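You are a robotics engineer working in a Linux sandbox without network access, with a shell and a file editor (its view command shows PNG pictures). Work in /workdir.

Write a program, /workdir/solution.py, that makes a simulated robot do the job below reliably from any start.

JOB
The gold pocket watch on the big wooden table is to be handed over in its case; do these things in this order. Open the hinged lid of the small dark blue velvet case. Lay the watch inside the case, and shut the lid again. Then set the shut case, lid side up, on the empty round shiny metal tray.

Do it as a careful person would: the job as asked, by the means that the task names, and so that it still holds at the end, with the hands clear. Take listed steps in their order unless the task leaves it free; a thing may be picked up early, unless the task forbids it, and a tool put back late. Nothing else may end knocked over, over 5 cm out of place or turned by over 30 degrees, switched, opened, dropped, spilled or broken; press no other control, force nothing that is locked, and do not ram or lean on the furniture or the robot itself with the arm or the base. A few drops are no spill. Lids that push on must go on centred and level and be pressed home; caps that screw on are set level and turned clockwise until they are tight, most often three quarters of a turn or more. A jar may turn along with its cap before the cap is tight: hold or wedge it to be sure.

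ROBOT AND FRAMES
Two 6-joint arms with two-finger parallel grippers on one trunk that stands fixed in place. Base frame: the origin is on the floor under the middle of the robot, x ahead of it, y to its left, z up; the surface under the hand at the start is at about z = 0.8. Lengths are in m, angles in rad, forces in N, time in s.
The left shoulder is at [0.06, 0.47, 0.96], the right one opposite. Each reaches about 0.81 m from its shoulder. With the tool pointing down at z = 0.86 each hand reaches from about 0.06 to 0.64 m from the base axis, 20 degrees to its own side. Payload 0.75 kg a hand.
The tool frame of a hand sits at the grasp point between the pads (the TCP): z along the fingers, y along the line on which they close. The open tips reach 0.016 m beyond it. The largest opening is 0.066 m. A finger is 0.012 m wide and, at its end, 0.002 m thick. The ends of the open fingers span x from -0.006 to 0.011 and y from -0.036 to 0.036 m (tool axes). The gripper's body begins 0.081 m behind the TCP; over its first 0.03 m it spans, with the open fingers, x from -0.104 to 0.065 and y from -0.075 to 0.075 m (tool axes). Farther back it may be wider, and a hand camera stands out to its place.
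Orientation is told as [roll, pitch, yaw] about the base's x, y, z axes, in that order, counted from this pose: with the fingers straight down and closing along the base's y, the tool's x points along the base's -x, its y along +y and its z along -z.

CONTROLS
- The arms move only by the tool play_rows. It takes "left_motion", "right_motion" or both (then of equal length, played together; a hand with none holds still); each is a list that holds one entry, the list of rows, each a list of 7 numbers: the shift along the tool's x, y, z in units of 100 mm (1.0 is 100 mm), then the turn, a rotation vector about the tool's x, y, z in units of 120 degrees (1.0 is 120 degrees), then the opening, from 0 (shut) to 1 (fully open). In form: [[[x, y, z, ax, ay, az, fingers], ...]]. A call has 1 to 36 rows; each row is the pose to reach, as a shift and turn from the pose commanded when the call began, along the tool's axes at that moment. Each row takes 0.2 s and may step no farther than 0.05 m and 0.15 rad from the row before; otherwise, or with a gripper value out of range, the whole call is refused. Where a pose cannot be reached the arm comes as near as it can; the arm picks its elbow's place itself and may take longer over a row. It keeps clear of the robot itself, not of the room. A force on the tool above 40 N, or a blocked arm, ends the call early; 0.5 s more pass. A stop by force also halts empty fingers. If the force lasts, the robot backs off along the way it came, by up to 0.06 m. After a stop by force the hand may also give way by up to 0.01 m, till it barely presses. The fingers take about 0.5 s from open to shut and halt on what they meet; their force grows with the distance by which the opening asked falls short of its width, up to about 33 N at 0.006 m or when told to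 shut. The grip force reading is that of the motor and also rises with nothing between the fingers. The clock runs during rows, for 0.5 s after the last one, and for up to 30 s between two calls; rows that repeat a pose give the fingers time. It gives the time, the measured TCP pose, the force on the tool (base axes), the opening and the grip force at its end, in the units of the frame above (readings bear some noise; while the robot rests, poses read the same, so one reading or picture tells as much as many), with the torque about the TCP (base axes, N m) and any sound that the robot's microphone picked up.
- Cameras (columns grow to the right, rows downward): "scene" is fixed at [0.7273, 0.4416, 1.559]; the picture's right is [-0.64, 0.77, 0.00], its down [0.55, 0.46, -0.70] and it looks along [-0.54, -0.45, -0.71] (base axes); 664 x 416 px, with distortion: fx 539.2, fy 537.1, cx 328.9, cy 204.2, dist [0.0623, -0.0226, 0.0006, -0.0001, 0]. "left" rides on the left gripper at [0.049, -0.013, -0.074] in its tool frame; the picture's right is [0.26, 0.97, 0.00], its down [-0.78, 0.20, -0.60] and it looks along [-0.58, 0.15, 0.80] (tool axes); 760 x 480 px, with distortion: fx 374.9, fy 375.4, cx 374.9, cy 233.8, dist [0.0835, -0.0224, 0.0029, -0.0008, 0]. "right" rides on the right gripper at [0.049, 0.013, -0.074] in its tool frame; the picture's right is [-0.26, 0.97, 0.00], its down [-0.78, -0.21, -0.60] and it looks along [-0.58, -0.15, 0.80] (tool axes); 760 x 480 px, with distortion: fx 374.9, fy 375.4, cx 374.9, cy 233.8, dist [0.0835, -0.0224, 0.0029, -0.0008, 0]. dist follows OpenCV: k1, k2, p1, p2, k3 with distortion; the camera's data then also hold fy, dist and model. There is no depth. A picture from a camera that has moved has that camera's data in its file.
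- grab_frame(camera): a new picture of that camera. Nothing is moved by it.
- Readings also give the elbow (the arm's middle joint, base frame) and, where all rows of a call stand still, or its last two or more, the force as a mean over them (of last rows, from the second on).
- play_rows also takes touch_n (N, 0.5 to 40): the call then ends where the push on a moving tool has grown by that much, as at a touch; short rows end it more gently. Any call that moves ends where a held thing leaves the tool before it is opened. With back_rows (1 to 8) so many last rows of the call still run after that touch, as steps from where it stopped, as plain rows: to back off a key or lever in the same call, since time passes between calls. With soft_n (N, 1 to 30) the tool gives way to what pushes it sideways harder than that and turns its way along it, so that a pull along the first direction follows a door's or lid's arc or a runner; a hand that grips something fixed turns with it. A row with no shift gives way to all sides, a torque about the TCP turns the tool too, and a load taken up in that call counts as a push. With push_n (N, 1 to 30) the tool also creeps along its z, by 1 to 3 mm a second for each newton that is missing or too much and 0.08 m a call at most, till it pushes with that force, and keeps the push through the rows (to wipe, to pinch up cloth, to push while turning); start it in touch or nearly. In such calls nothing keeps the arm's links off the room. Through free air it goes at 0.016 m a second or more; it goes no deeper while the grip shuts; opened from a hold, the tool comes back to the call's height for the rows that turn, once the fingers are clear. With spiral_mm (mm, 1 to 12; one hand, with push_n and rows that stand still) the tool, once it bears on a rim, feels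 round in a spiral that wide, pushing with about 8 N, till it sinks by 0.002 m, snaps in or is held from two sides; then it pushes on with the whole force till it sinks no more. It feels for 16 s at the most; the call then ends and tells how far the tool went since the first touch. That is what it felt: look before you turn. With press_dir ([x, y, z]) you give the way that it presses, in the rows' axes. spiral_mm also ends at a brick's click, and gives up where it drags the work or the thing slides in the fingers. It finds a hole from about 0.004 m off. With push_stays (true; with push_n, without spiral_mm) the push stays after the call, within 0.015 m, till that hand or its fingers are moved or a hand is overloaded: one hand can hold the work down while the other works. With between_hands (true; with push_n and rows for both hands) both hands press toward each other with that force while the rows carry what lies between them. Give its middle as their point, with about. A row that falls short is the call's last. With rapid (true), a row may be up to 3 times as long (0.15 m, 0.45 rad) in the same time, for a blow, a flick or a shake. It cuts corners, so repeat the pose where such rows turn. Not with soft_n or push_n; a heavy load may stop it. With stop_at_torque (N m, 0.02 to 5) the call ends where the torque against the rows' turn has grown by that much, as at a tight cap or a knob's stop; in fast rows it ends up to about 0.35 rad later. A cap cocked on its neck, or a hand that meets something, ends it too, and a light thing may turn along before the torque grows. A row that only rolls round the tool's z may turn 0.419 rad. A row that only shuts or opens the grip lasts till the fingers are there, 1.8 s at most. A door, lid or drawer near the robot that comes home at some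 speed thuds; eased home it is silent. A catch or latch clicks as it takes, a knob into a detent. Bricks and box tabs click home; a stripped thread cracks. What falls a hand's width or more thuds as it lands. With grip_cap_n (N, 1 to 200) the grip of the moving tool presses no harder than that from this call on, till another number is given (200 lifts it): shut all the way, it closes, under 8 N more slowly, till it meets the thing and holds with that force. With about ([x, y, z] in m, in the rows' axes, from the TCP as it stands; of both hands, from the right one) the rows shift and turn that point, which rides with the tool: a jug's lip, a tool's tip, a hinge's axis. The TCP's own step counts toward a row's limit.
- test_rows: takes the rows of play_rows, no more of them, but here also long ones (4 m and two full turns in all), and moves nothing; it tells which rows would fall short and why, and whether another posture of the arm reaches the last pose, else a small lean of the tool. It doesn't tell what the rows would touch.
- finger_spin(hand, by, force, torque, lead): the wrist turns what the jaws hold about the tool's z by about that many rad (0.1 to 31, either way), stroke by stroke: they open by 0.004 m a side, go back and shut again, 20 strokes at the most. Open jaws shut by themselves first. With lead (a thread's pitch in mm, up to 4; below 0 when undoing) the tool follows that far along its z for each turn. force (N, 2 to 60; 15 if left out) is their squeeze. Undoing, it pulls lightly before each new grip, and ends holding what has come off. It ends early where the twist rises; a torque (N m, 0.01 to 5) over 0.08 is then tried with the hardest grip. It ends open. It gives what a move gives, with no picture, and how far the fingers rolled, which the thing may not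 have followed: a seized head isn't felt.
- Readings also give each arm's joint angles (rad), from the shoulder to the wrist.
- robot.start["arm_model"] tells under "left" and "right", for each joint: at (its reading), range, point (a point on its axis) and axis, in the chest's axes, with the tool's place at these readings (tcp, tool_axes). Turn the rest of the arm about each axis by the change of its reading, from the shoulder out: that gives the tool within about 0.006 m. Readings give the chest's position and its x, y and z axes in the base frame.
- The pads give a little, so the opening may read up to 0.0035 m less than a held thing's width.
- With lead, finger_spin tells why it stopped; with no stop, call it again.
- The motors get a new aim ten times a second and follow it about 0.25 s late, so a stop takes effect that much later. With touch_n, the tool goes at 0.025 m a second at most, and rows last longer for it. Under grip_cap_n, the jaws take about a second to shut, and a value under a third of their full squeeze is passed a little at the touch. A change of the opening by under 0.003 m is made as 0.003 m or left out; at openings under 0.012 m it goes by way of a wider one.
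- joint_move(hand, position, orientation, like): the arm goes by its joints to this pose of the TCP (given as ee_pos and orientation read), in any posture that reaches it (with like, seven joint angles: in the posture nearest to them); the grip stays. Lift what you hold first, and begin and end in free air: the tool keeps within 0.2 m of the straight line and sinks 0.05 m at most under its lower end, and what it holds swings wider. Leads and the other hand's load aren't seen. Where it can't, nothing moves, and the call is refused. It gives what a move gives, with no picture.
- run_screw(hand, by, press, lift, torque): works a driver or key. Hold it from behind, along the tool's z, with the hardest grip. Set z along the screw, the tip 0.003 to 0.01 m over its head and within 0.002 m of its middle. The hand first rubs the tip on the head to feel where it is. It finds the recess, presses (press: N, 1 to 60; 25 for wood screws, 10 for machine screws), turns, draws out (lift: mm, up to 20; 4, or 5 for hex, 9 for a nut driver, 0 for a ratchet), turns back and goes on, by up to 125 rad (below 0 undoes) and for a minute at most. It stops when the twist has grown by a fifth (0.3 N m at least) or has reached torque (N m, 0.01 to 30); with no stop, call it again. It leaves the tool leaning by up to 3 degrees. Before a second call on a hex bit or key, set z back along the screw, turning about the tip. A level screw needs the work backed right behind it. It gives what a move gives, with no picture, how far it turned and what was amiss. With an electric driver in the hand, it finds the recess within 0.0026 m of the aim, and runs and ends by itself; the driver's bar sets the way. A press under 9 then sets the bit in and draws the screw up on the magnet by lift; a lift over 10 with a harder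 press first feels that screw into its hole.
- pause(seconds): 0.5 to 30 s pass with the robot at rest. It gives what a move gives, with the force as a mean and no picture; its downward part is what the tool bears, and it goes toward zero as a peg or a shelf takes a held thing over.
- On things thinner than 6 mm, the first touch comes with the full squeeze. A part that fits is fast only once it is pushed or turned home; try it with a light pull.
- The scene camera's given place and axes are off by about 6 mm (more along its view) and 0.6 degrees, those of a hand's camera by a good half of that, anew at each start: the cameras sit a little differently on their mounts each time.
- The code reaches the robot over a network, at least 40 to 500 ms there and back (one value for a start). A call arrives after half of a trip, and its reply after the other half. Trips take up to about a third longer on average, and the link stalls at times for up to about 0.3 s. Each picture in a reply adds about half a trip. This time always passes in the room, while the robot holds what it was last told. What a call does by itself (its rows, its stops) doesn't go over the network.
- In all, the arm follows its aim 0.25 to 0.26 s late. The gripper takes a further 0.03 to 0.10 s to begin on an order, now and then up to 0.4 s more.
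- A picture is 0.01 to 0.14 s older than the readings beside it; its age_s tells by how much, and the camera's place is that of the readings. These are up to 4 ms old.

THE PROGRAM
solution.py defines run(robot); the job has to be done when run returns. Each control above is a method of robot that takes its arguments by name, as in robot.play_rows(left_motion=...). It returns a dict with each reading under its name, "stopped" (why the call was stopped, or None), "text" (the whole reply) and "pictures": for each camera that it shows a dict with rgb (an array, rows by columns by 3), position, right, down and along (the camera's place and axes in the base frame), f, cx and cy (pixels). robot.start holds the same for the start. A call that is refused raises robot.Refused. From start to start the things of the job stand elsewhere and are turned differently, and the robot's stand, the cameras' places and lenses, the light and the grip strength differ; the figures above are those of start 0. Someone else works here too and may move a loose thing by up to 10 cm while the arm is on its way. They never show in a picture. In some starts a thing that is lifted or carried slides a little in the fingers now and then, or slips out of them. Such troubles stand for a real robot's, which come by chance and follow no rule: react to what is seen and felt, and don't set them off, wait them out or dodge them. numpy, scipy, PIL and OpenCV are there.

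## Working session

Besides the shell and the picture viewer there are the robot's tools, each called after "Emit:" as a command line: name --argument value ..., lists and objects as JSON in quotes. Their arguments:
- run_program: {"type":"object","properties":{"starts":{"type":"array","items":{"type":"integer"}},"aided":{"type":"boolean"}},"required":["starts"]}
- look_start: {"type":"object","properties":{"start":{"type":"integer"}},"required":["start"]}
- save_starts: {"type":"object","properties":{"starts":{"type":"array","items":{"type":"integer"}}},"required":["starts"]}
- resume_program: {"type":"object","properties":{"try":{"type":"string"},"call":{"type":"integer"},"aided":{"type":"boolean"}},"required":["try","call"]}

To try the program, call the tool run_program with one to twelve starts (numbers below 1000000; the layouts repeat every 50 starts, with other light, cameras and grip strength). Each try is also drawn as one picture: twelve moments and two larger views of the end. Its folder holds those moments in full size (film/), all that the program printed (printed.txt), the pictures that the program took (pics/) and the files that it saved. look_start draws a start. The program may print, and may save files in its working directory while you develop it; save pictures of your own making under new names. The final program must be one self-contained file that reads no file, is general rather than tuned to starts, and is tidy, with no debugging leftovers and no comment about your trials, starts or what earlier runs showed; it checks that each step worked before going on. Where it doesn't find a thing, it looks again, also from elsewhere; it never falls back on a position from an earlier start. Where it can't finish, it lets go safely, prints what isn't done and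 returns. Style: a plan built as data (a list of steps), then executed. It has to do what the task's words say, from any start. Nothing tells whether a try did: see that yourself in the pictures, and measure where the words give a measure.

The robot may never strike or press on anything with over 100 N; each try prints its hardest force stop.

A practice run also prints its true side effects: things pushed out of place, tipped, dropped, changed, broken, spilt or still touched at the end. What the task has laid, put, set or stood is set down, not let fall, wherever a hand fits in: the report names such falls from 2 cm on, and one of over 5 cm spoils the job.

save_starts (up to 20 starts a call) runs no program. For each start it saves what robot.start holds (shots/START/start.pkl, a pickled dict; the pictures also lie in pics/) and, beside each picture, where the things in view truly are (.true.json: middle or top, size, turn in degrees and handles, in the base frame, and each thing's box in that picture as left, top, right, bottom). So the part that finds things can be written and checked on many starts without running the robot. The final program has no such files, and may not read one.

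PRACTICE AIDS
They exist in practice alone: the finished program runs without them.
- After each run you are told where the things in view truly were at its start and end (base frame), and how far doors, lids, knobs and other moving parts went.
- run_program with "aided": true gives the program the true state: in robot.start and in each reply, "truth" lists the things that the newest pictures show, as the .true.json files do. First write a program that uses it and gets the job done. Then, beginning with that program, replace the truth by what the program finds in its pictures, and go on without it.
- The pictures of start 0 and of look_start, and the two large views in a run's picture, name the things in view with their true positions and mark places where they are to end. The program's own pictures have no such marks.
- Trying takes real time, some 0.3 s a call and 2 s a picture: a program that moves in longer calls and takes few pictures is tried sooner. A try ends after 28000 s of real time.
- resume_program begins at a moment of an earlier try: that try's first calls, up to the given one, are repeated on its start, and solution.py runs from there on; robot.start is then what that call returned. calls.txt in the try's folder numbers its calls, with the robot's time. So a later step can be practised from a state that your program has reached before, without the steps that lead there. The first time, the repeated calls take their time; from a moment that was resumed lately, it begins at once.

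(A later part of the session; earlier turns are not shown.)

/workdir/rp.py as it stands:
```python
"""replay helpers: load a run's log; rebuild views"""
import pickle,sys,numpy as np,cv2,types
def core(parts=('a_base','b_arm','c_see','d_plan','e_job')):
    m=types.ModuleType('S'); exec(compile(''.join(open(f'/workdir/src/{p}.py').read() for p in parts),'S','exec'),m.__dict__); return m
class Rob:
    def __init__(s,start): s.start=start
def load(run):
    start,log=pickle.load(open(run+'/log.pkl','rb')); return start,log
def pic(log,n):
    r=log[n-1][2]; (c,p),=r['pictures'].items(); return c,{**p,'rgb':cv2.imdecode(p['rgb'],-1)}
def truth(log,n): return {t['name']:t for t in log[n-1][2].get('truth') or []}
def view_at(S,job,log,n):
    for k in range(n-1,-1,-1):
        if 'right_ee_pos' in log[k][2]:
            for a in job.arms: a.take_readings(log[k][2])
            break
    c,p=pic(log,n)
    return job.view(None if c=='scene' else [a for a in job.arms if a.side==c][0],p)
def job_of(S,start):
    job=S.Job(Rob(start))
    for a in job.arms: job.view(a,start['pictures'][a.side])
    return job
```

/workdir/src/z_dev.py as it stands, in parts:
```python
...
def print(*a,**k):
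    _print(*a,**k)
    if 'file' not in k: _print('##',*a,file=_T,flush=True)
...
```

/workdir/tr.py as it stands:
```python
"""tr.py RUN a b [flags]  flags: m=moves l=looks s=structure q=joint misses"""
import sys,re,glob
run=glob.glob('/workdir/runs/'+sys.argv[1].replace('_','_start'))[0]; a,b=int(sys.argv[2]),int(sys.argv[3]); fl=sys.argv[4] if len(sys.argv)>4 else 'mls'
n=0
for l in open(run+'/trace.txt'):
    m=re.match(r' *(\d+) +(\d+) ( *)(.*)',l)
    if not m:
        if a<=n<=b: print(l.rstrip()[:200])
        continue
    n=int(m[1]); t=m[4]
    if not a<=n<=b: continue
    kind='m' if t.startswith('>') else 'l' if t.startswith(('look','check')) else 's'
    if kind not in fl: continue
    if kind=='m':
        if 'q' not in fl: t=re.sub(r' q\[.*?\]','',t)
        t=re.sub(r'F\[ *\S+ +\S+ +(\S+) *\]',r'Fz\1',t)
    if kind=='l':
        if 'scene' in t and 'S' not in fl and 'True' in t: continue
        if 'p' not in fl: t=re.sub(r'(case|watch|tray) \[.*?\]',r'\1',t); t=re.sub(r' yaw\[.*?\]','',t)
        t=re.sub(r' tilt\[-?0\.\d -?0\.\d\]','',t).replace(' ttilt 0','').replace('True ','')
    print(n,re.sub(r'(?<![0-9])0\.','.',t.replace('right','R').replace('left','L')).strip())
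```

```bash
cd /workdir && cat src/c_see.py
```

```text
# ---------------------------------------------------------------- pictures

def camera_pose(picture):
    axes = np.c_[picture["right"], picture["down"], picture["along"]]
    return Pose(picture["position"], Rotation.from_matrix(axes).as_matrix())


def sphere_points(count):
    height = 1 - (2 * np.arange(count) + 1) / count
    angle = 2.39996 * np.arange(count)
    ring = np.sqrt(1 - height ** 2)
    return np.r_[vectors(ring * np.cos(angle), ring * np.sin(angle), height), np.eye(3), -np.eye(3)]


def rounded_box(low, high, radius, count=300):
    ball = sphere_points(count)
    return np.where(ball > 0, np.array(high) - radius, np.array(low) + radius) + radius * ball


def finger_edges(width):
    """Points on the fingers' outline near the tips, with the edges' directions and outsides."""
    samples = []
    for side in (-1, 1):
        for back in np.linspace(0.002, 0.028, 14):
            samples.append([[0.0075 + 0.205 * back, side * (width / 2 + 0.0009 + 0.417 * back), TIP[2] - back],
                            [0.205, side * 0.417, -1], [1, side, 0]])
            samples.append([[-0.0025 - 0.339 * back, side * (width / 2 - 0.0004 + 0.088 * back), TIP[2] - back],
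                            [-0.339, side * 0.088, -1], [-1, -0.3 * side, 0]])
        for x in np.linspace(-0.001, 0.006, 8):
            samples.append([[x, side * (width / 2 - 0.0004), TIP[2]], [1, 0, 0], [0, -side, 1]])
    return np.array(samples, float).transpose(1, 0, 2)


def finger_wedge(width, side, count=8):
    return np.array([[x, side * (width / 2 + y), TIP[2] - back]
                     for back in np.linspace(0, 0.065, count)
                     for x in (0.0075 + 0.205 * back, -0.0025 - 0.339 * back)
                     for y in (-0.0004, 0.0009 + 0.417 * back)])


def finger_bodies(width):
    """Convex parts that cover the fingers, in the tool frame."""
    roots = [np.array([[x, side * (width / 2 + y), TIP[2] - back]
                       for back, x in ((0.047, 0.0), (0.047, 0.018), (0.054, 0.026), (0.07, 0.026), (0.07, 0.0))
                       for y in (0.003, 0.015, 0.027)]) for side in (-1, 1)]
    return [finger_wedge(width, -1), finger_wedge(width, 1)] + roots


def arm_bodies(arm):
    """Convex parts that cover an arm, in the base frame."""
    tool, ball = arm.pose, sphere_points(20)
    shoulder, elbow, wrist = arm.chain(arm.q)[2][[1, 2, 4]]
    palm = rounded_box([-0.11, -0.08, -0.19], [0.075, 0.08, -0.065], 0.02, 20)
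    return ([tool.apply(body) for body in finger_bodies(arm.width) + [palm]]
            + [np.r_[shoulder + 0.08 * ball, elbow + 0.07 * ball], np.r_[elbow + 0.06 * ball, wrist + 0.06 * ball]])


class View:
    """A picture, and where its camera is for given values of its block of the belief."""

    def __init__(self, picture, arm=None):
        self.image = picture["rgb"].astype(np.float32)
        self.size = np.array(self.image.shape[1::-1])
        self.focal = np.array([picture["f"], picture["fy"]])
        self.centre = np.array([picture["cx"], picture["cy"]])
        self.distortion = np.array(picture["dist"], float)
        self.hidden = np.zeros(self.image.shape[:2], np.uint8)
        if arm is None:
            self.block, self.error_map = "scene", np.eye(6)
            self.carrier, self.mount = camera_pose(picture), Pose(np.zeros(3), np.eye(3))
            return
        self.block = arm.side
        self.carrier = camera_pose(picture) @ arm.given_mount.inverse()
        self.error_map = arm.error_map(self.carrier, arm.chain(arm.q)[1])
        if arm.mount is None and arm.width > 0.05:
            arm.mount = find_mount(self, arm)
        self.mount = arm.mount or arm.given_mount
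        for body in finger_bodies(arm.width):
            self.hide(self.project(self.mount.local(body)))

    def hide(self, pixels, margin=4):
        hull = cv2.convexHull(np.clip(pixels, -3000, 3000).astype(np.int32))
        cv2.fillConvexPoly(self.hidden, hull, 1)
        cv2.polylines(self.hidden, [hull], True, 1, 2 * margin + 1)

    def camera(self, belief):
        return self.carrier.nudged(self.error_map @ belief[self.block]) @ self.mount

    def project(self, points):
        """Pixels of points given in the camera's frame."""
        flat = points[..., :2] / np.maximum(points[..., 2:], 0.005)
        x, y = np.moveaxis(np.clip(flat, -1.3, 1.3), -1, 0)
        k1, k2, p1, p2, k3 = self.distortion
        r2 = np.minimum(x * x + y * y, 1.8)
        bent = flat * (1 + r2 * (k1 + r2 * (k2 + r2 * k3)))[..., None]
        bent += vectors(2 * p1 * x * y + p2 * (r2 + 2 * x * x), p1 * (r2 + 2 * y * y) + 2 * p2 * x * y)
        return bent * self.focal + self.centre

    def pixels(self, belief, points):
        """Pixels of points given in the base frame."""
        return self.project(self.camera(belief).local(points))

    def on_plane(self, belief, pixel, height):
        """The point at that height which shows at a pixel."""
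        camera = self.camera(belief)
        ray = np.r_[(pixel - self.centre) / self.focal, 1.0]
        for _ in range(4):
            ray[:2] += (pixel - self.project(ray)) / self.focal
        ray = camera.R @ ray
        return camera.p + ray * (height - camera.p[2]) / min(ray[2], -1e-3)

    def shows(self, pixels):
        inside = np.all((pixels > 3) & (pixels < self.size - 4), axis=-1)
        nearest = np.clip(np.round(pixels), 0, self.size - 1).astype(int)
        return inside & (self.hidden[nearest[..., 1], nearest[..., 0]] == 0)

    def colours(self, pixels):
        grid = np.array(pixels, np.float32, ndmin=3)
        found = cv2.remap(self.image, grid, None, cv2.INTER_LINEAR, borderMode=cv2.BORDER_REPLICATE)
        return found if pixels.ndim == 3 else found[0]

    def from_above(self, belief, height, cell):
        """A grid over the table at that height: its points, their colours and which of them show."""
        points = table_grid(cell) + height * UP
        pixels = self.pixels(belief, points)
        return points, self.colours(pixels), self.shows(pixels)

    def profiles(self, pixels, normals, reach):
        """Colours across edges, every half of a normal's length, smoothed along the edges."""
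        offsets = np.arange(-reach, reach + 0.1, 0.5)
        across = pixels[:, None] + offsets[None, :, None] * normals[:, None]
        along = (normals[:, ::-1] * [-1, 1])[:, None]
        return offsets, np.mean([self.colours(across + k * along) for k in (-1.5, -0.5, 0.5, 1.5)], axis=0)


GRID_CORNER = np.array([0.05, -0.65])


def table_grid(cell):
    return vectors(np.arange(GRID_CORNER[0], 0.8, cell)[:, None], np.arange(GRID_CORNER[1], 0.65, cell), TABLE)


def blueness(colours):
    """Over 0.15 on the velvet, and below nought on wood, metal and gold."""
    return np.log((colours[..., 2] + 4) / (colours[..., 1] + 4))


def redness(colours):
    """About 0.5 on the wood, less where it shines, and less again on anything grey."""
    return np.log((colours[..., 0] + 4) / (colours[..., 1] + 4))


def peak_offsets(offsets, slope, score):
    """The middle of the slope's peak nearest to the best score, for each profile."""
    near = np.abs(offsets - offsets[score.argmax(axis=1)][:, None]) <= 1.6
    weight = slope * near
    return (weight * offsets).sum(axis=1) / (weight.sum(axis=1) + 1e-9)


def find_mount(view, arm):
    """Where the hand's camera truly sits, from the open fingers in its picture, or None."""
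    points, directions, outsides = finger_edges(arm.width)
    stiffness = 1 / np.array([0.003] * 3 + [0.0035] * 3) ** 2
    twist = np.zeros(6)

    def pixels_of(places, change=0.0):
        return view.project(arm.given_mount.nudged(twist + change).local(places))

    for reach in (28, 20, 14, 9, 6, 4, 3, 3):
        pixels = pixels_of(points)
        normals = (pixels_of(points + 1e-4 * directions) - pixels)[:, ::-1] * [-1, 1]
        normals /= norm(normals, axis=1)[:, None]
        normals *= np.sign(dot(pixels_of(points + 1e-4 * outsides) - pixels, normals))[:, None]
        offsets, colours = view.profiles(pixels, normals, reach)
        slope = np.maximum(colours[:, 2:, 0] - colours[:, :-2, 0], 0)
        miss = peak_offsets(offsets[1:-1], slope, slope)
        weight = (slope.max(axis=1) > 8) / (1 + (4 * miss / reach) ** 2)
        rates = np.array([dot(pixels_of(points, step) - pixels, normals) / 1e-6 for step in 1e-6 * np.eye(6)]).T
        twist = twist + np.linalg.solve(rates.T @ (rates * weight[:, None]) + np.diag(stiffness),
                                        rates.T @ (weight * miss) - stiffness * twist)
    good = (np.abs(miss) < 0.7) & (weight > 0)
    if good.mean() > 0.85 and good[np.abs(points[:, 2] - TIP[2]) < 1e-6].mean() > 0.75:
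        return arm.given_mount.nudged(twist)
    return None


# ---------------------------------------------------------------- how the things look

def hull_samples(points, pixels, spacing=4):
    """Points along the outline of a convex body, the outward normals there, and the outline."""
    order = cv2.convexHull(pixels.astype(np.float32), returnPoints=False).ravel()
    corners, places = pixels[np.r_[order, order[0]]], points[np.r_[order, order[0]]]
    sides = np.diff(corners, axis=0)
    along = np.r_[0, np.cumsum(norm(sides, axis=1))]
    count = int(np.clip(along[-1] / spacing, 24, 200))
    marks = (np.arange(count) + 0.5) * along[-1] / count
    side = np.searchsorted(along, marks) - 1
    normals = sides[side, ::-1] * [1, -1] / norm(sides[side], axis=1)[:, None]
    normals *= np.sign(dot(corners[side] - corners.mean(axis=0), normals))[:, None]
    samples = np.array([np.interp(marks, along, coordinate) for coordinate in places.T]).T
    return samples, normals, corners.astype(np.float32)


def depth_inside(outline, pixels):
    return np.array([cv2.pointPolygonTest(outline, (float(u), float(v)), True) for u, v in pixels])


def ring_mean(layer, shown, inner, outer):
    """The mean of what shows of a layer between two radii (in cells) round each cell.

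    Of a layer of vectors, it is the mean of their outward parts. Where little shows it is nan.
    """
    span = np.arange(-int(outer), int(outer) + 1)
    offsets = vectors(span[:, None], span)
    distance = norm(offsets, axis=-1)
    ring = (distance >= inner) & (distance < outer)

    def summed(values, kernel):
        return cv2.filter2D((values * shown).astype(np.float32), -1, kernel / ring.sum(),
                            borderType=cv2.BORDER_CONSTANT)

    if layer.ndim == 2:
        total = summed(layer, ring)
    else:
        total = sum(summed(layer[..., k], ring * offsets[..., k] / np.maximum(distance, 1)) for k in range(2))
    cover = summed(1.0, ring)
    return total / np.where(cover > 0.45, cover, np.nan)


def best_points(points, score, least):
    """The few points on the table with the highest scores."""
    score = np.where(points[..., 0] > 0.19, np.nan_to_num(score), 0.0)
    found, least = [], max(least, 0.75 * score.max())
    while score.max() > least and len(found) < 3:
        found.append(points[np.unravel_index(score.argmax(), score.shape)])
        score[norm(points - found[-1], axis=-1) < 0.06] = 0.0
    return found


class CaseModel:
    """The outline of the blue base and lid against whatever is behind them."""

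    name = "case"
    coarseness, least_seen = 0.0, 0.24
    BASE = rounded_box([*-CASE_HALF, 0], [*CASE_HALF, BASE_HEIGHT], 0.0016)
    LID = rounded_box([*-CASE_HALF, BASE_HEIGHT], [*CASE_HALF, LID_TOP], 0.0054)
    TAB_BOX = rounded_box(TAB - TAB_HALF, TAB + TAB_HALF, 0.0005, 8)
    PARTS = [np.c_[part, np.full(len(part), on_lid)] for part, on_lid in ((BASE, 0), (LID, 1), (TAB_BOX, 1))]

    @staticmethod
    def place(values, points):
        """Points come as x, y, z and a flag for those on the lid."""
        lifted = lid_frame(values[6]).apply(points[:, :3])
        return thing_pose(values).apply(np.where(points[:, 3:] > 0, lifted, points[:, :3]))

    def bodies(self, values):
        return [self.place(values, part) for part in self.PARTS]

    def samples(self, values, project):
        base, lid, tab = [hull_samples(part, project(self.place(values, part))) for part in self.PARTS]
        points, normals = [], []
        for own, other in ((base, lid), (lid, base)):
            pixels = project(self.place(values, own[0]))
            free = np.max([depth_inside(other[2], pixels), depth_inside(other[2], pixels + 4 * own[1]),
                           depth_inside(tab[2], pixels) + 3], axis=0) < 0
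            points.append(own[0][free])
            normals.append(own[1][free])
        return np.concatenate(points), np.concatenate(normals)

    @staticmethod
    def edges(inner, outer, before, after):
        """The slope and the plausibility of an edge, from the colours far and near to either side."""
        warmth = np.array([1.0, 0.0, -0.6])
        blue, beyond = blueness(inner), blueness(outer)
        distinct = (blue - beyond > 0.15) | (outer.min(axis=-1) > inner.max(axis=-1) + 60)
        plausible = (blue > 0.05) & (beyond < 0.06) & distinct & ((outer - inner) @ warmth > 5)
        in_glare = outer.min(axis=-1) > 4 * inner.max(axis=-1) + 70
        return (after - before) @ warmth, plausible | in_glare

    @staticmethod
    def needed_share(view, belief):
        return 0.7 if -0.1 < belief.lid < 1.85 else np.inf

    def silhouette(self, view, belief, values):
        mask = np.zeros_like(view.hidden)
        for body in self.bodies(values)[:2]:
            pixels = np.clip(view.pixels(belief, body[::4]), -3000, 3000)
            cv2.fillConvexPoly(mask, cv2.convexHull(np.round(pixels).astype(np.int32)), 1)
        return mask & (1 - view.hidden)

    def guesses(self, view, belief):
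        """The poses whose silhouettes best cover the dark blue patches; first those with the lid as believed."""
        smooth = cv2.GaussianBlur(view.image, (0, 0), 1.0)
        blue = (blueness(smooth) > 0.08) & (redness(smooth) > -0.2)
        blue = cv2.morphologyEx(blue.astype(np.uint8), cv2.MORPH_CLOSE, np.ones((7, 7))) & (1 - view.hidden)
        blue = cv2.morphologyEx(blue, cv2.MORPH_OPEN, np.ones((3, 3)))
        gap = round(0.005 * view.focal[0] / max(view.camera(belief).p[2] - TABLE, 0.08))
        labels = cv2.connectedComponents(cv2.dilate(blue, np.ones((gap + 1, gap + 1))))[1] * blue
        sizes, level = np.bincount(labels.ravel()), TABLE + LID_TOP / 2
        patches = [(label, view.on_plane(belief, np.argwhere(labels == label).mean(axis=0)[::-1], level))
                   for label in 1 + np.argsort(-sizes[1:])[:8] if sizes[label] > 150]
        patches = [(label, middle) for label, middle in patches if 0.15 < middle[0] < 0.75 and abs(middle[1]) < 0.6]

        def misfit(values, label):
            """What a silhouette lacks of matching a patch and the others that it reaches into."""
            mask = self.silhouette(view, belief, values)
            covered = np.bincount(labels[mask > 0], minlength=len(sizes))
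            reached = covered > 0.2 * sizes
            reached[[0, label]] = False, True
            return 1 - covered[reached].sum() / (covered[~reached].sum() + sizes[reached].sum())

        def centred(middle, yaw, lid):
            values = np.array([*middle[:2], TABLE, 0.0, 0.0, yaw, lid])
            moments = cv2.moments(self.silhouette(view, belief, values))
            pixel = np.array([moments["m10"], moments["m01"]]) / max(moments["m00"], 1)
            values[:2] += np.clip(middle - view.on_plane(belief, pixel, level), -0.08, 0.08)[:2]
            return values

        def polished(values, label):
            count = 3 if values[6] in (0.0, belief.lid) else 4
            steps = np.diag([0.015, 0.015, 0.0, 0.0, 0.0, 0.15, 0.25])[[0, 1, 5, 6][:count]]
            best = minimize(lambda amounts: misfit(values + amounts @ steps, label), np.zeros(count),
                            method="Nelder-Mead",
                            options=dict(initial_simplex=np.eye(count + 1)[:, 1:], xatol=0.1, fatol=0.01, maxfev=120))
            return best.fun, values + best.x @ steps

        def best_with(lids):
            rated = []
            for label, middle in patches[:3]:
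                seeds = [centred(middle, belief["case"][5] + turned, lid) for lid in lids
                         for turned in np.radians(np.arange(-80, 100 if abs(lid) < 0.1 else 280, 20))]
                seeds = sorted(seeds, key=lambda values: misfit(values, label))[:2]
                if belief.lid in lids and norm(belief["case"][:2] - middle[:2]) < 0.15:
                    seeds.append(belief["case"])
                rated += [polished(values, label) for values in seeds]
            return [values for lack, values in sorted(rated, key=lambda pair: pair[0])[:3] if lack < 0.5]

        return ([values[:6] for values in best_with([belief.lid])]
                + best_with([lid for lid in (0.0, 0.8, LID_OPEN) if abs(lid - belief.lid) > 0.3]))

    def facing(self, view, belief):
        """The yaw, where the picture tells which side the tab is on; else None."""
        values = belief["case"]
        if values[6] > 0.3:
            return values[5]
        case = thing_pose(values)
        eye = case.local(view.camera(belief).p)
        if abs(eye[0]) < TAB[0] + 0.15 * norm(eye):
            return None
        side = np.sign(eye[0])
        spots = TAB + [[ahead, aside, 0.0] for ahead in (-0.001, 0.001, 0.003) for aside in (-0.005, 0.0, 0.005)]
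        pixels = view.pixels(belief, case.apply(spots * [side, 1, 1]))
        corners = view.pixels(belief, np.concatenate(self.bodies(values)[:2]))
        telling = view.shows(pixels) & (depth_inside(cv2.convexHull(corners.astype(np.float32)), pixels) > 2)
        golden = (blueness(view.colours(pixels)) < -0.05)[telling]
        if len(golden) < 3 or 0.1 < golden.mean() < 0.4:
            return None
        return values[5] + (0.0 if (side > 0) == (golden.mean() >= 0.4) else np.pi)


class RoundModel:
    """A thing that is known by one circle."""

    CIRCLE = BODY = None

    @staticmethod
    def place(values, points):
        return thing_pose(values).apply(points)

    def bodies(self, values):
        return [self.place(values, self.BODY)]

    def samples(self, values, project):
        return hull_samples(self.CIRCLE, project(self.place(values, self.CIRCLE)))[:2]

    def facing(self, view, belief):
        return None


class WatchModel(RoundModel):
    """The rim of the white dial."""

    name = "watch"
    coarseness, least_seen = 0.0, 0.4
    CIRCLE = circle(DIAL_RADIUS, WATCH_HEIGHT, 96)
    BODY = np.r_[circle(DIAL_RADIUS, 0.0), circle(WATCH_RADIUS, WATCH_HEIGHT / 2), circle(DIAL_RADIUS, WATCH_HEIGHT)]
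    RING = BOW + circle(BOW_RADIUS, 0.0, 12)

    def bodies(self, values):
        return [self.place(values, self.BODY), self.place(values, self.RING)]

    @staticmethod
    def edges(inner, outer, before, after):
        plausible = (inner[..., 2] > np.maximum(0.48 * inner[..., 0], 28)) & (outer[..., 2] < 0.8 * inner[..., 2])
        return before[..., 2] - after[..., 2], plausible

    def needed_share(self, view, belief):
        """Less of the rim is asked for where the hands and the bow show."""
        return 0.85 if self.facing(view, belief) is None else 0.6

    @staticmethod
    def guesses(view, belief):
        cell = 0.0015
        points, colours, shown = view.from_above(belief, WATCH_HEIGHT, cell)
        white = colours.min(axis=-1) / 255
        score = ring_mean(white, shown, 0, 0.017 / cell) - ring_mean(white, shown, 0.023 / cell, 0.028 / cell)
        return [np.array([x, y, TABLE, 0.0, 0.0, belief["watch"][5]]) for x, y, _ in best_points(points, score, 0.25)]

    def facing(self, view, belief):
        """The yaw, from the bow and from the long hand that points at it; None where unclear."""
        values = belief["watch"]
        angles = np.radians(np.arange(0, 360, 2))

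        def around(points):
            """The colours at these points with the watch turned to each angle, and which of them show."""
            turned = placed(vectors(0.0, 0.0, 0.0, angles[:, None]), np.c_[points, np.zeros((len(points), 2))])
            pixels = view.pixels(belief, self.place(values, turned[..., :3]))
            return np.log(view.colours(pixels) + 10), view.shows(pixels)

        def standing_out(evidence):
            evidence = cv2.GaussianBlur(np.tile(evidence, 3)[None], (0, 0), 0.8)[0, len(angles):-len(angles)]
            evidence = evidence - np.median(evidence)
            return evidence / (1.5 * np.median(np.abs(evidence)) + 0.1 * np.abs(evidence).max() + 1e-3)

        hand, shown = around(vectors(np.linspace(0.005, 0.0135, 12), 0.0, WATCH_HEIGHT))
        shade = hand.sum(axis=-1)
        dark = ((np.roll(shade, 9, axis=0) + np.roll(shade, -9, axis=0)) / 2 - shade)
        dark *= shown & np.roll(shown, 9, axis=0) & np.roll(shown, -9, axis=0)
        hands = dark[:, 6:].mean(axis=1) + 0.5 * (dark[:, :6].mean(axis=1) + np.roll(dark[:, :6].mean(axis=1), 57))
        arc = circle(1.0, 0.0, 16)[np.r_[0:6, 11:16]]
        (hole, _), (ring, shown), (beyond, _) = [around(BOW + radius * arc) for radius in (0.003, 0.0064, 0.0098)]
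        ridge = np.maximum(np.minimum(ring - hole, ring - beyond), np.minimum(hole - ring, beyond - ring))
        score = standing_out(hands) + 0.6 * standing_out((ridge.max(axis=-1) * shown).mean(axis=1))
        best = score.argmax()
        rival = score[np.abs(wrap(angles - angles[best])) > 0.4].max()
        return values[5] + angles[best] if score[best] > max(4.5, 1.5 * rival) else None


class TrayModel(RoundModel):
    """The grey rim against the wood."""

    name = "tray"
    coarseness, least_seen = 0.0035, 0.4
    CIRCLE = np.r_[circle(TRAY_RADIUS - 0.001, TRAY_RIM, 96), circle(TRAY_RADIUS - 0.005, 0.003, 96)]
    BODY = np.r_[circle(TRAY_RADIUS, 0.0), circle(TRAY_RADIUS, TRAY_RIM)]

    @staticmethod
    def edges(inner, outer, before, after):
        rise = redness(outer) - redness(inner)
        plausible = (rise > 0.06) & (redness(inner) < 0.45) & (blueness(inner) < 0.1) & (blueness(outer) < -0.05)
        return 30 * (redness(after) - redness(before) + 0.3 * rise), plausible

    @staticmethod
    def needed_share(view, belief):
        return 0.62

    @staticmethod
    def guesses(view, belief):
        """Circles of the tray's size round which it gets redder, and within which it is grey."""
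        cell = 0.003
        points, colours, shown = view.from_above(belief, TRAY_RIM, cell)
        slope = vectors(*np.gradient(cv2.GaussianBlur(redness(colours), (0, 0), 1.8)))
        slope /= norm(slope, axis=-1)[..., None] + 0.008
        coloured = (blueness(colours) < -0.7) | (redness(colours) < -0.12) | (redness(colours) > 0.44)
        unlike = 1.5 * coloured + 0.3 * (colours.min(axis=-1) > 170)
        score = (ring_mean(slope, shown, 0.090 / cell, 0.100 / cell) - ring_mean(unlike, shown, 0, 0.085 / cell))
        return [np.array([x, y, TABLE, 0.0, 0.0, 0.0]) for x, y, _ in best_points(points, score, 0.3)]


MODELS = {model.name: model for model in (CaseModel(), WatchModel(), TrayModel())}


class Fit:
    """The belief as it would be after fitting a model to a view, and how well that fits.

    seen is the share of the outline that should show, share how much of that was found, and
    strain how far the belief had to give, in standard deviations.
    """

    def __init__(self, belief, view, model, leeway, start=None):
        own, thing = belief.index[view.block], belief.index[model.name]
        self.belief = (start or belief).copy()
        self.share = self.seen = self.strain = 0.0
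        information = np.linalg.inv(belief.cov)
        scale = view.focal[0] / norm(self.belief[model.name][:3] - view.camera(self.belief).p)
        grain = max(1.0, model.coarseness * scale)
        reaches = [int(r) for r in min(leeway * scale / grain, 70) * 0.7 ** np.arange(12) if r > 4] + [4, 3, 3]
        for reach in reaches:
            state = np.r_[view.error_map @ self.belief[view.block], self.belief[model.name]]

            def pixels_of(points, change=0.0):
                moved = state + change
                camera = view.carrier.nudged(moved[:6]) @ view.mount
                return view.project(camera.local(model.place(moved[6:], points)))

            points, normals = model.samples(state[6:], lambda places: view.pixels(self.belief, places))
            pixels = pixels_of(points)
            shown = view.shows(pixels)
            if shown.sum() < 10:
                return
            points, normals, pixels = points[shown], normals[shown], pixels[shown]
            offsets, colours = view.profiles(pixels, grain * normals, reach + 3)
            slope, plausible = model.edges(colours[:, :-12], colours[:, 12:], colours[:, 5:-7], colours[:, 7:-5])
            score = slope * plausible
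            miss = peak_offsets(offsets[6:-6], np.maximum(slope, 0), score)
            found = (score.max(axis=1) > 1.5) & view.shows(pixels + grain * miss[:, None] * normals)
            rates = np.array([dot(pixels_of(points, step) - pixels, normals) / (1e-6 * grain)
                              for step in 1e-6 * np.eye(len(state))]).T
            design = np.zeros((len(points), len(belief.mean)))
            design[:, own], design[:, thing] = rates[:, :6] @ view.error_map, rates[:, 6:]
            weight = found / (1 + (4 * miss / reach) ** 2) * 6 / reach ** 2 / (1 + 3000 * model.coarseness)
            self.belief.cov = np.linalg.inv(information + design.T @ (design * weight[:, None]))
            self.belief.mean = self.belief.mean + self.belief.cov @ (
                design.T @ (weight * miss) - information @ (self.belief.mean - belief.mean))
        self.belief.cov = (self.belief.cov + self.belief.cov.T) / 2
        change = self.belief.mean - belief.mean
        self.pixels, self.good = pixels, found & (np.abs(miss) < 1.2)
        self.share, self.seen = self.good.mean(), shown.mean()
        self.strain = np.sqrt(change @ information @ change)

    @property
    def rating(self):
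        """The share that was found, less so where the belief is strained; nought where little shows."""
        return (self.share - 0.15 * max(self.strain - 3.5, 0.0)) * (self.seen > 0.18)
```

```bash
cd /workdir && python3 tr.py 016_366 30 46 lsmpq | cut -c1-260; python3 - <<'E'
import rp,numpy as np
start,log=rp.load('runs/016_start366')
for n in range(31,45):
    name,args,r=log[n-1][:3]
    t=rp.truth(log,n)
    print(n,name,r.get('right_ee_pos'),r.get('right_grip_width'),{k:(v.get('middle') or v.get('top'),v.get('turn')) for k,v in t.items() if 'case' in k}, r.get('stopped'), [l for l in r.get('text','').split('\n') if 'sound' in l.lower() or 'hear' in l.lower()])
E
```

```text
30 look R .93/.51/.2 case [454.7 -132.8 800.0] yaw[33.5] lid[.0] ERR[-.3 1.2 .0] [-.5] tlid -.0
31 > R [466.5 -150.3 804.7][123.5 -.1] miss[.2 -.0 -.4] q[-1.3 1.1 -.8 2.8 -.3 -1.1] Fz5.4
32 look R .93/.31/.7 case [454.8 -132.6 800.0] yaw[33.7] lid[.0] ERR[-.2 1.3 .0] [-.3] tlid -.0
33 grip (.0, 28) -> 59.5 f 25.9
34 check R  .91/.25/.1 case [454.5 -132.7 800.1] yaw[33.7] lid[.0] ERR[.5 2.4 .1] [-.3] tlid -.0 grip[.1 -21.4 4.3][89.9 -.1] w59.5
34 lift
35 > R [464.2 -151.5 837.5][123.7 .1] miss[-2.3 -.9 -2.9] q[2.8 .6 9.1 -4.2 -2.3 1.4] Fz-10.3
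36 check R  1.00/.24/.2 case [452.2 -133.7 833.2] yaw[33.7] lid[.0] ERR[.3 1.4 .2] [-.3] ttilt 1 tlid -.0 grip[.1 -21.5 4.3][90.0 .1] w59.5
36 move case cost .6 R grip[.1 -21.5 4.3][90.0 .1] to[420.0 -280.0 800.0][80.0] final True (.1s)
36 carry
37 > R [442.5 -283.9 839.8][169.7 .3] miss[1.1 -.3 -.7] q[-1.7 1.7 -.2 -.2 -5.1 3.7] Fz-4.
37 set_down
38 put_down
39 > R [442.7 -283.9 835.9][169.7 .3] miss[.2 .1 .0] q[.0 .5 -1.1 -.1 .5 .2] Fz7.2
39 let_go
  !! 40 None ['heard: thud']
40 grip (.066,) -> 66.0 f .0
41 > R [441.6 -284.9 880.4][169.7 -.1] miss[-.8 -.9 -.5] q[-.8 .3 1.2 -.7 3.3 -.9] Fz-10.2
42 look R .95/.50/.7 case [417.5 -277.7 800.0] yaw[79.3] lid[-.0] ERR[1.5 3.3 -.0] [.3] tlid -.0
42 check R  .95/.50/.7 case [417.5 -277.7 800.0] yaw[79.3] lid[-.0] ERR[1.5 3.3 -.0] [.3] tlid -.0
## open the lid: the case has slid down in the fingers
42 recover
43 > R [440.1 -284.8 919.5][169.8 -.1] miss[-1.7 -1.0 -.5] q[.4 -4.2 7.8 -1.4 -1.2 -.6] Fz-9.3
44 find_tab
44 move case cost .5 R grip[.0 -21.1 5.0][90.0 -.0] to[440.0 -320.0 800.0][80.0] final True (.4s)
44 move case cost .4 R grip[.0 -21.1 5.0][90.0 -.0] to[440.0 -320.0 800.0][80.0] final True (.3s)
44 pick case R
44 close_in R case
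44 hover R
45 > R [437.2 -280.4 921.9][169.5 .1] miss[.1 .9 1.2] q[-.5 -2.7 -.3 5.0 -1.4 -4.8] Fz1.4
46 look R .99/.52/.5 case [417.2 -278.1 800.0] yaw[79.4] lid[-.0] ERR[1.2 2.9 -.0] [.4] tlid -.0
31 play_rows [0.4681, -0.1536, 0.8199] 0.0658 {'jewel case lid': (None, None), 'jewel case inside': ([0.455, -0.134, 0.806], None), 'velvet jewel case': (None, None)} None []
32 grab_frame None None {'jewel case lid': (None, None), 'jewel case inside': ([0.455, -0.134, 0.806], None), 'velvet jewel case': (None, None)} None []
33 play_rows [0.4681, -0.1537, 0.8199] 0.0595 {'jewel case lid': (None, None), 'jewel case inside': ([0.454, -0.135, 0.806], None), 'velvet jewel case': (None, None)} None []
34 grab_frame None None {'jewel case lid': (None, None), 'jewel case inside': ([0.454, -0.135, 0.806], None), 'velvet jewel case': (None, None)} None []
35 play_rows [0.4659, -0.1547, 0.8529] 0.0595 {'jewel case lid': (None, None), 'jewel case inside': ([0.452, -0.135, 0.839], None), 'velvet jewel case': (None, None)} None []
36 grab_frame None None {'jewel case lid': (None, None), 'jewel case inside': ([0.452, -0.135, 0.839], None), 'velvet jewel case': (None, None)} None []
37 play_rows [0.4453, -0.2858, 0.855] 0.0595 {'jewel case lid': (None, None), 'jewel case inside': ([0.416, -0.282, 0.814], None), 'velvet jewel case': (None, None)} None []
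38 grab_frame None None {'jewel case lid': (None, None), 'jewel case inside': ([0.416, -0.282, 0.814], None), 'velvet jewel case': (None, None)} None []
39 play_rows [0.4455, -0.2857, 0.8511] 0.0595 {'jewel case lid': (None, None), 'jewel case inside': ([0.417, -0.281, 0.812], None), 'velvet jewel case': (None, None)} None []
40 play_rows [0.4453, -0.2858, 0.8511] 0.066 {'jewel case lid': (None, None), 'jewel case inside': ([0.416, -0.281, 0.806], None), 'velvet jewel case': (None, None)} None []
41 play_rows [0.4445, -0.2868, 0.8956] 0.066 {'jewel case lid': (None, None), 'jewel case inside': ([0.416, -0.281, 0.806], None), 'velvet jewel case': (None, None)} None []
42 grab_frame None None {'jewel case lid': (None, None), 'jewel case inside': ([0.416, -0.281, 0.806], None), 'velvet jewel case': (None, None)} None []
43 play_rows [0.4428, -0.2879, 0.934] 0.066 {'jewel case lid': (None, None), 'jewel case inside': ([0.416, -0.281, 0.806], None), 'velvet jewel case': (None, None)} None []
44 grab_frame None None {'jewel case lid': (None, None), 'jewel case inside': ([0.416, -0.281, 0.806], None), 'velvet jewel case': (None, None)} None []
```

```bash
cd /workdir && python3 tr.py 016_418 28 48 lsmSp | cut -c1-260; cat src/d_plan.py | sed -n 1,110p
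```

```text
28 > R [424.7 -147.2 884.8][-41.5 -23.0] miss[.0 1.0 .1] Fz4.1
29 grip (.034,) -> 33.7 f .1
30 > R [416.5 -141.0 907.7][-41.7 -22.8] miss[-.5 -.3 -.1] Fz-9.6
31 look R .95/.54/.7 case [453.1 -173.7 800.0] yaw[-40.8] lid[95.6] ERR[.1 -.7 -.0] [.2] tlid 96.7
32 look scene .98/1.00/.6 case [452.7 -174.5 800.0] yaw[-40.7] lid[95.6] ERR[-.3 -1.5 -.0] [.3] tlid 96.7
32 look scene .00/.00/.0 .00/.00/.0 .00/.00/.0 .21/1.00/.1 .58/1.00/.2 watch [224.2 -55.9 800.0] yaw[162.7] ERR[-90.8 104.1 .0] [-2.3]
32 look scene .95/1.00/.0 tray [344.2 205.7 800.0] yaw[-1.5] ERR[-4.8 -3.3 .0]
32 move watch cost 1.0 R grip[.4 -.5 1.7][127.0 8.0] to[454.1 -173.0 806.0][-160.7] final True (.0s)
32 pick watch R
32 close_in R watch
32 hover R
33 > R [229.4 -72.0 919.5][-70.1 8.0] miss[-.2 .0 -.3] Fz.6
34 look R False .00/1.00/.0 .06/1.00/1.3 .07/1.00/.9 watch [224.2 -55.9 800.0] yaw[162.7] ERR[-90.8 104.1 .0] [-2.3]
35 look scene .42/1.00/.3 .42/1.00/.2 .50/1.00/.4 .83/1.00/.1 watch [314.3 -163.7 800.0] yaw[164.1] ERR[-.7 -3.7 .0] [-.9]
## lay the watch in the case: the watch is not as it was
35 recover
36 look scene .98/1.00/.2 case [452.6 -174.7 800.0] yaw[-40.7] lid[95.6] ERR[-.4 -1.7 -.0] [.3] tlid 96.7
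36 look scene .79/1.00/.0 .79/1.00/.0 .79/1.00/.0 watch [314.1 -163.8 800.0] yaw[164.2] ERR[-.9 -3.8 .0] [-.8]
36 look scene .95/1.00/.0 tray [344.6 205.7 800.0] yaw[-1.8] ERR[-4.4 -3.3 .0]
36 move watch cost .9 R grip[-.4 .5 1.7][-53.0 8.0] to[451.4 -176.2 806.0][19.3] final True (.0s)
36 pick watch R
36 close_in R watch
36 hover R
38 > R [309.7 -148.5 919.3][111.0 8.1] miss[1.3 -.6 -.5] Fz-.2
39 look R 1.00/1.00/1.1 watch [314.7 -163.0 800.1] yaw[164.6] ERR[-.3 -3.0 .1] [-.4]
40 > R [312.5 -156.2 857.3][111.5 8.0] miss[.3 .2 .3] Fz6.6
41 look R 1.00/1.00/.5 watch [314.9 -163.2 800.1] yaw[165.0] ERR[-.1 -3.2 .1] [.0]
42 > R [313.6 -161.6 822.0][112.0 7.8] miss[-.5 -.4 .2] Fz6.4
43 look R .00/1.00/.0 .00/1.00/.0 .00/1.00/.0 .04/.82/.4 1.00/1.00/.6 watch [314.0 -250.6 800.1] yaw[166.8] ERR[-.0 -2.6 .1] [-.2]
## lay the watch in the case: the watch is not as it was
43 recover
44 > R [311.4 -158.4 920.1][112.2 3.9] miss[-.9 -.3 -.2] Fz-9.7
45 look scene 1.00/1.00/.2 case [453.0 -174.5 799.9] yaw[-40.7] lid[95.7] ERR[.0 -1.5 -.1] [.3] tlid 96.7
45 look scene .71/1.00/.5 .71/1.00/.5 .75/1.00/.3 .75/1.00/.1 1.00/1.00/.9 watch [316.6 -250.8 801.1] tilt[3.8 9.3] yaw[166.6] ERR[3.5 -3.2 1.0] [-.4]
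45 look scene .97/1.00/.0 tray [345.6 205.9 800.0] yaw[-1.9] ERR[-3.4 -3.1 .0]
45 move watch cost 1.0 R grip[-.4 .5 1.7][-53.0 8.0] to[451.8 -176.1 805.9][19.3] final True (.0s)
45 pick watch R
45 close_in R watch
45 hover R
46 > R [315.6 -248.9 919.0][113.9 .8] miss[-.2 .4 -.6] Fz.7
47 look R 1.00/1.00/2.1 watch [314.9 -251.8 799.6] tilt[.6 2.6] yaw[165.5] ERR[1.2 -3.9 -.4] [-1.5]
48 > R [314.9 -245.4 856.0][112.4 6.6] miss[.3 .5 -.7] Fz6.4
# ---------------------------------------------------------------- how the things are taken

def case_grips():
    """Across the base, beside the tab, with the hand upright or leaning away from the tab."""
    grips = []
    for end in (-1, 1):
        for away in np.radians([0, 12, 24, 36]):
            for camera_side, flare in ((1, 0.33), (-1, 0.2)):
                if camera_side > 0 or away < 0.45:
                    aside = 0.017 + 0.02 * np.tan(max(flare - away, 0.0))
                    grips.append([0.0, end * aside, 0.005 + 0.005 * np.sin(away),
                                  end * camera_side * np.pi / 2, camera_side * away])
    return np.array(grips)


def watch_grips():
    """Over the middle, with the pads reaching under the widest part and clear of the bow."""
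    grips = []
    for heading in np.radians([0, 27, 53, 127, 153, 180, -153, -127, -53, -27]):
        for lean in np.radians([8, 18, 28]):
            height = 0.001 + 0.005 * np.sin(lean)
            behind = (WATCH_HEIGHT / 2 - height) * np.tan(lean)
            grips.append([-behind * np.cos(heading), -behind * np.sin(heading), height, heading, lean])
    return np.array(grips)


# The stages are heights at which the hand stops to look; the highest hold is that of the fingertips on the load.
Load = namedtuple("Load", "name width opening force grips stages highest_hold outline")
CASE = Load("case", width=2 * CASE_HALF[0], opening=FULL_OPENING, force=28, grips=case_grips(),
            stages=(0.07, 0.04), highest_hold=0.017, outline=CaseModel.BASE[:300:15])
WATCH = Load("watch", width=2 * WATCH_RADIUS, opening=0.06, force=20, grips=watch_grips(),
             stages=(0.055, 0.02), highest_hold=WATCH_HEIGHT, outline=np.r_[circle(0.03, 0.0, 8), [1.2 * BOW]])
RADII = {"case": 0.054, "watch": 0.032, "tray": TRAY_RADIUS}

CRUISE = TABLE + 0.12       # of the empty fingertips
CARRY = TABLE + 0.036       # of the underside of a load
TAB_OPENING = 0.034
TAB_LEAN = np.radians(28)
LID_STROKE = np.radians(56)


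def tab_pinch(lowest):
    """The tool's pose on the tab, in the shut lid's frame, for a stroke that goes down to that angle."""
    lean = TAB_LEAN + max(lowest, 0.0)
    return stance_pose([CASE_HALF[0] + 0.002 + 0.005 * abs(np.cos(lean)), 0.0,
                        TAB[2] - 0.003 * np.cos(lean), 0.0, lean])


LID_STANCES = np.array([stance_of(lid_frame(lowest + swing) @ tab_pinch(lowest).backed(distance))
                        for lowest in (0.0, LID_OPEN / 2) for swing in (0.0, LID_OPEN / 2) for distance in (0.0, 0.03)])
LAYING_STANCES = np.array([[0.0, 0.0, CARRY - TABLE, heading, 0.14] for heading in (-0.15, 0.15)])


def way_into_case(watch, aim):
    """The watch's next stop on its way down; toward its low side, if an edge of it has caught on the rim."""
    highest_edge = watch.p[2] + WATCH_RADIUS * np.sin(watch.tilt)
    if watch.tilt > 0.04 and abs(highest_edge - TABLE - BASE_HEIGHT) < 0.002:
        return np.r_[aim[:2] + 0.002 * watch.R[:2, 2] / np.sin(watch.tilt), watch.p[2] - 0.002]
    return np.r_[aim[:2], max(aim[2], watch.p[2] - 0.01)]


def hand_points(opening):
    """Points on the fingers and under the gripper's body, in the tool frame."""
    body = vectors(np.linspace(-0.104, 0.065, 8)[:, None], np.linspace(-0.075, 0.075, 7), -0.081).reshape(-1, 3)
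    return np.r_[finger_wedge(opening, -1, 5), finger_wedge(opening, 1, 5), body, [[0.055, 0.0, -0.068]]]


# ---------------------------------------------------------------- the table top

def disc(radius):
    return cv2.getStructuringElement(cv2.MORPH_ELLIPSE, (2 * round(radius / Table.CELL) + 1,) * 2)


class Table:
    """Which parts of the table are bare, and how high the things on the others stand.

    Things that are clear, or coloured like the wood, show by their outlines alone.
    """

    CELL = 0.0025

    def __init__(self, belief, found):
        self.belief, self.found = belief, found
        self.points = table_grid(self.CELL)
        self.bare = np.zeros(self.points.shape[:2], bool)
        self.outlines = np.zeros_like(self.bare)
        self.clutter = np.zeros(self.bare.shape, np.float32)
        self.edge = 0.0

    def cells(self, points):
        cells = np.round((points[..., :2] - GRID_CORNER) / self.CELL).astype(int)
        cells = np.clip(cells, 0, np.array(self.bare.shape) - 1)
        return cells[..., 0], cells[..., 1]

    def survey(self, view):
        """What a thing of the job hides counts as bare; what has never shown, as cluttered."""
        _, colours, in_view = view.from_above(self.belief, 0.0, self.CELL)
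        for name in self.found:
            for body in MODELS[name].bodies(self.belief[name]):
                view.hide(view.pixels(self.belief, body), 9)
        shown = view.shows(view.pixels(self.belief, self.points))
        colours = cv2.GaussianBlur(colours, (0, 0), 1.0)
        red, blue = redness(colours), blueness(colours)
        wooden = (red > 0.2) & (red + 0.6 * blue > 0.07) & (blue < 0)
        wooden &= colours[..., 0] > 0.5 * np.median(colours[..., 0][wooden & in_view].tolist() or [0])
        self.bare = np.where(shown, wooden, self.bare | in_view)

        solid = cv2.morphologyEx(self.bare.astype(np.uint8), cv2.MORPH_OPEN, disc(0.02))
        middle = solid[:, np.abs(self.points[0, :, 1]) < 0.3]
        self.edge = self.points[int(np.median(middle.argmax(axis=0))), 0, 0]
```

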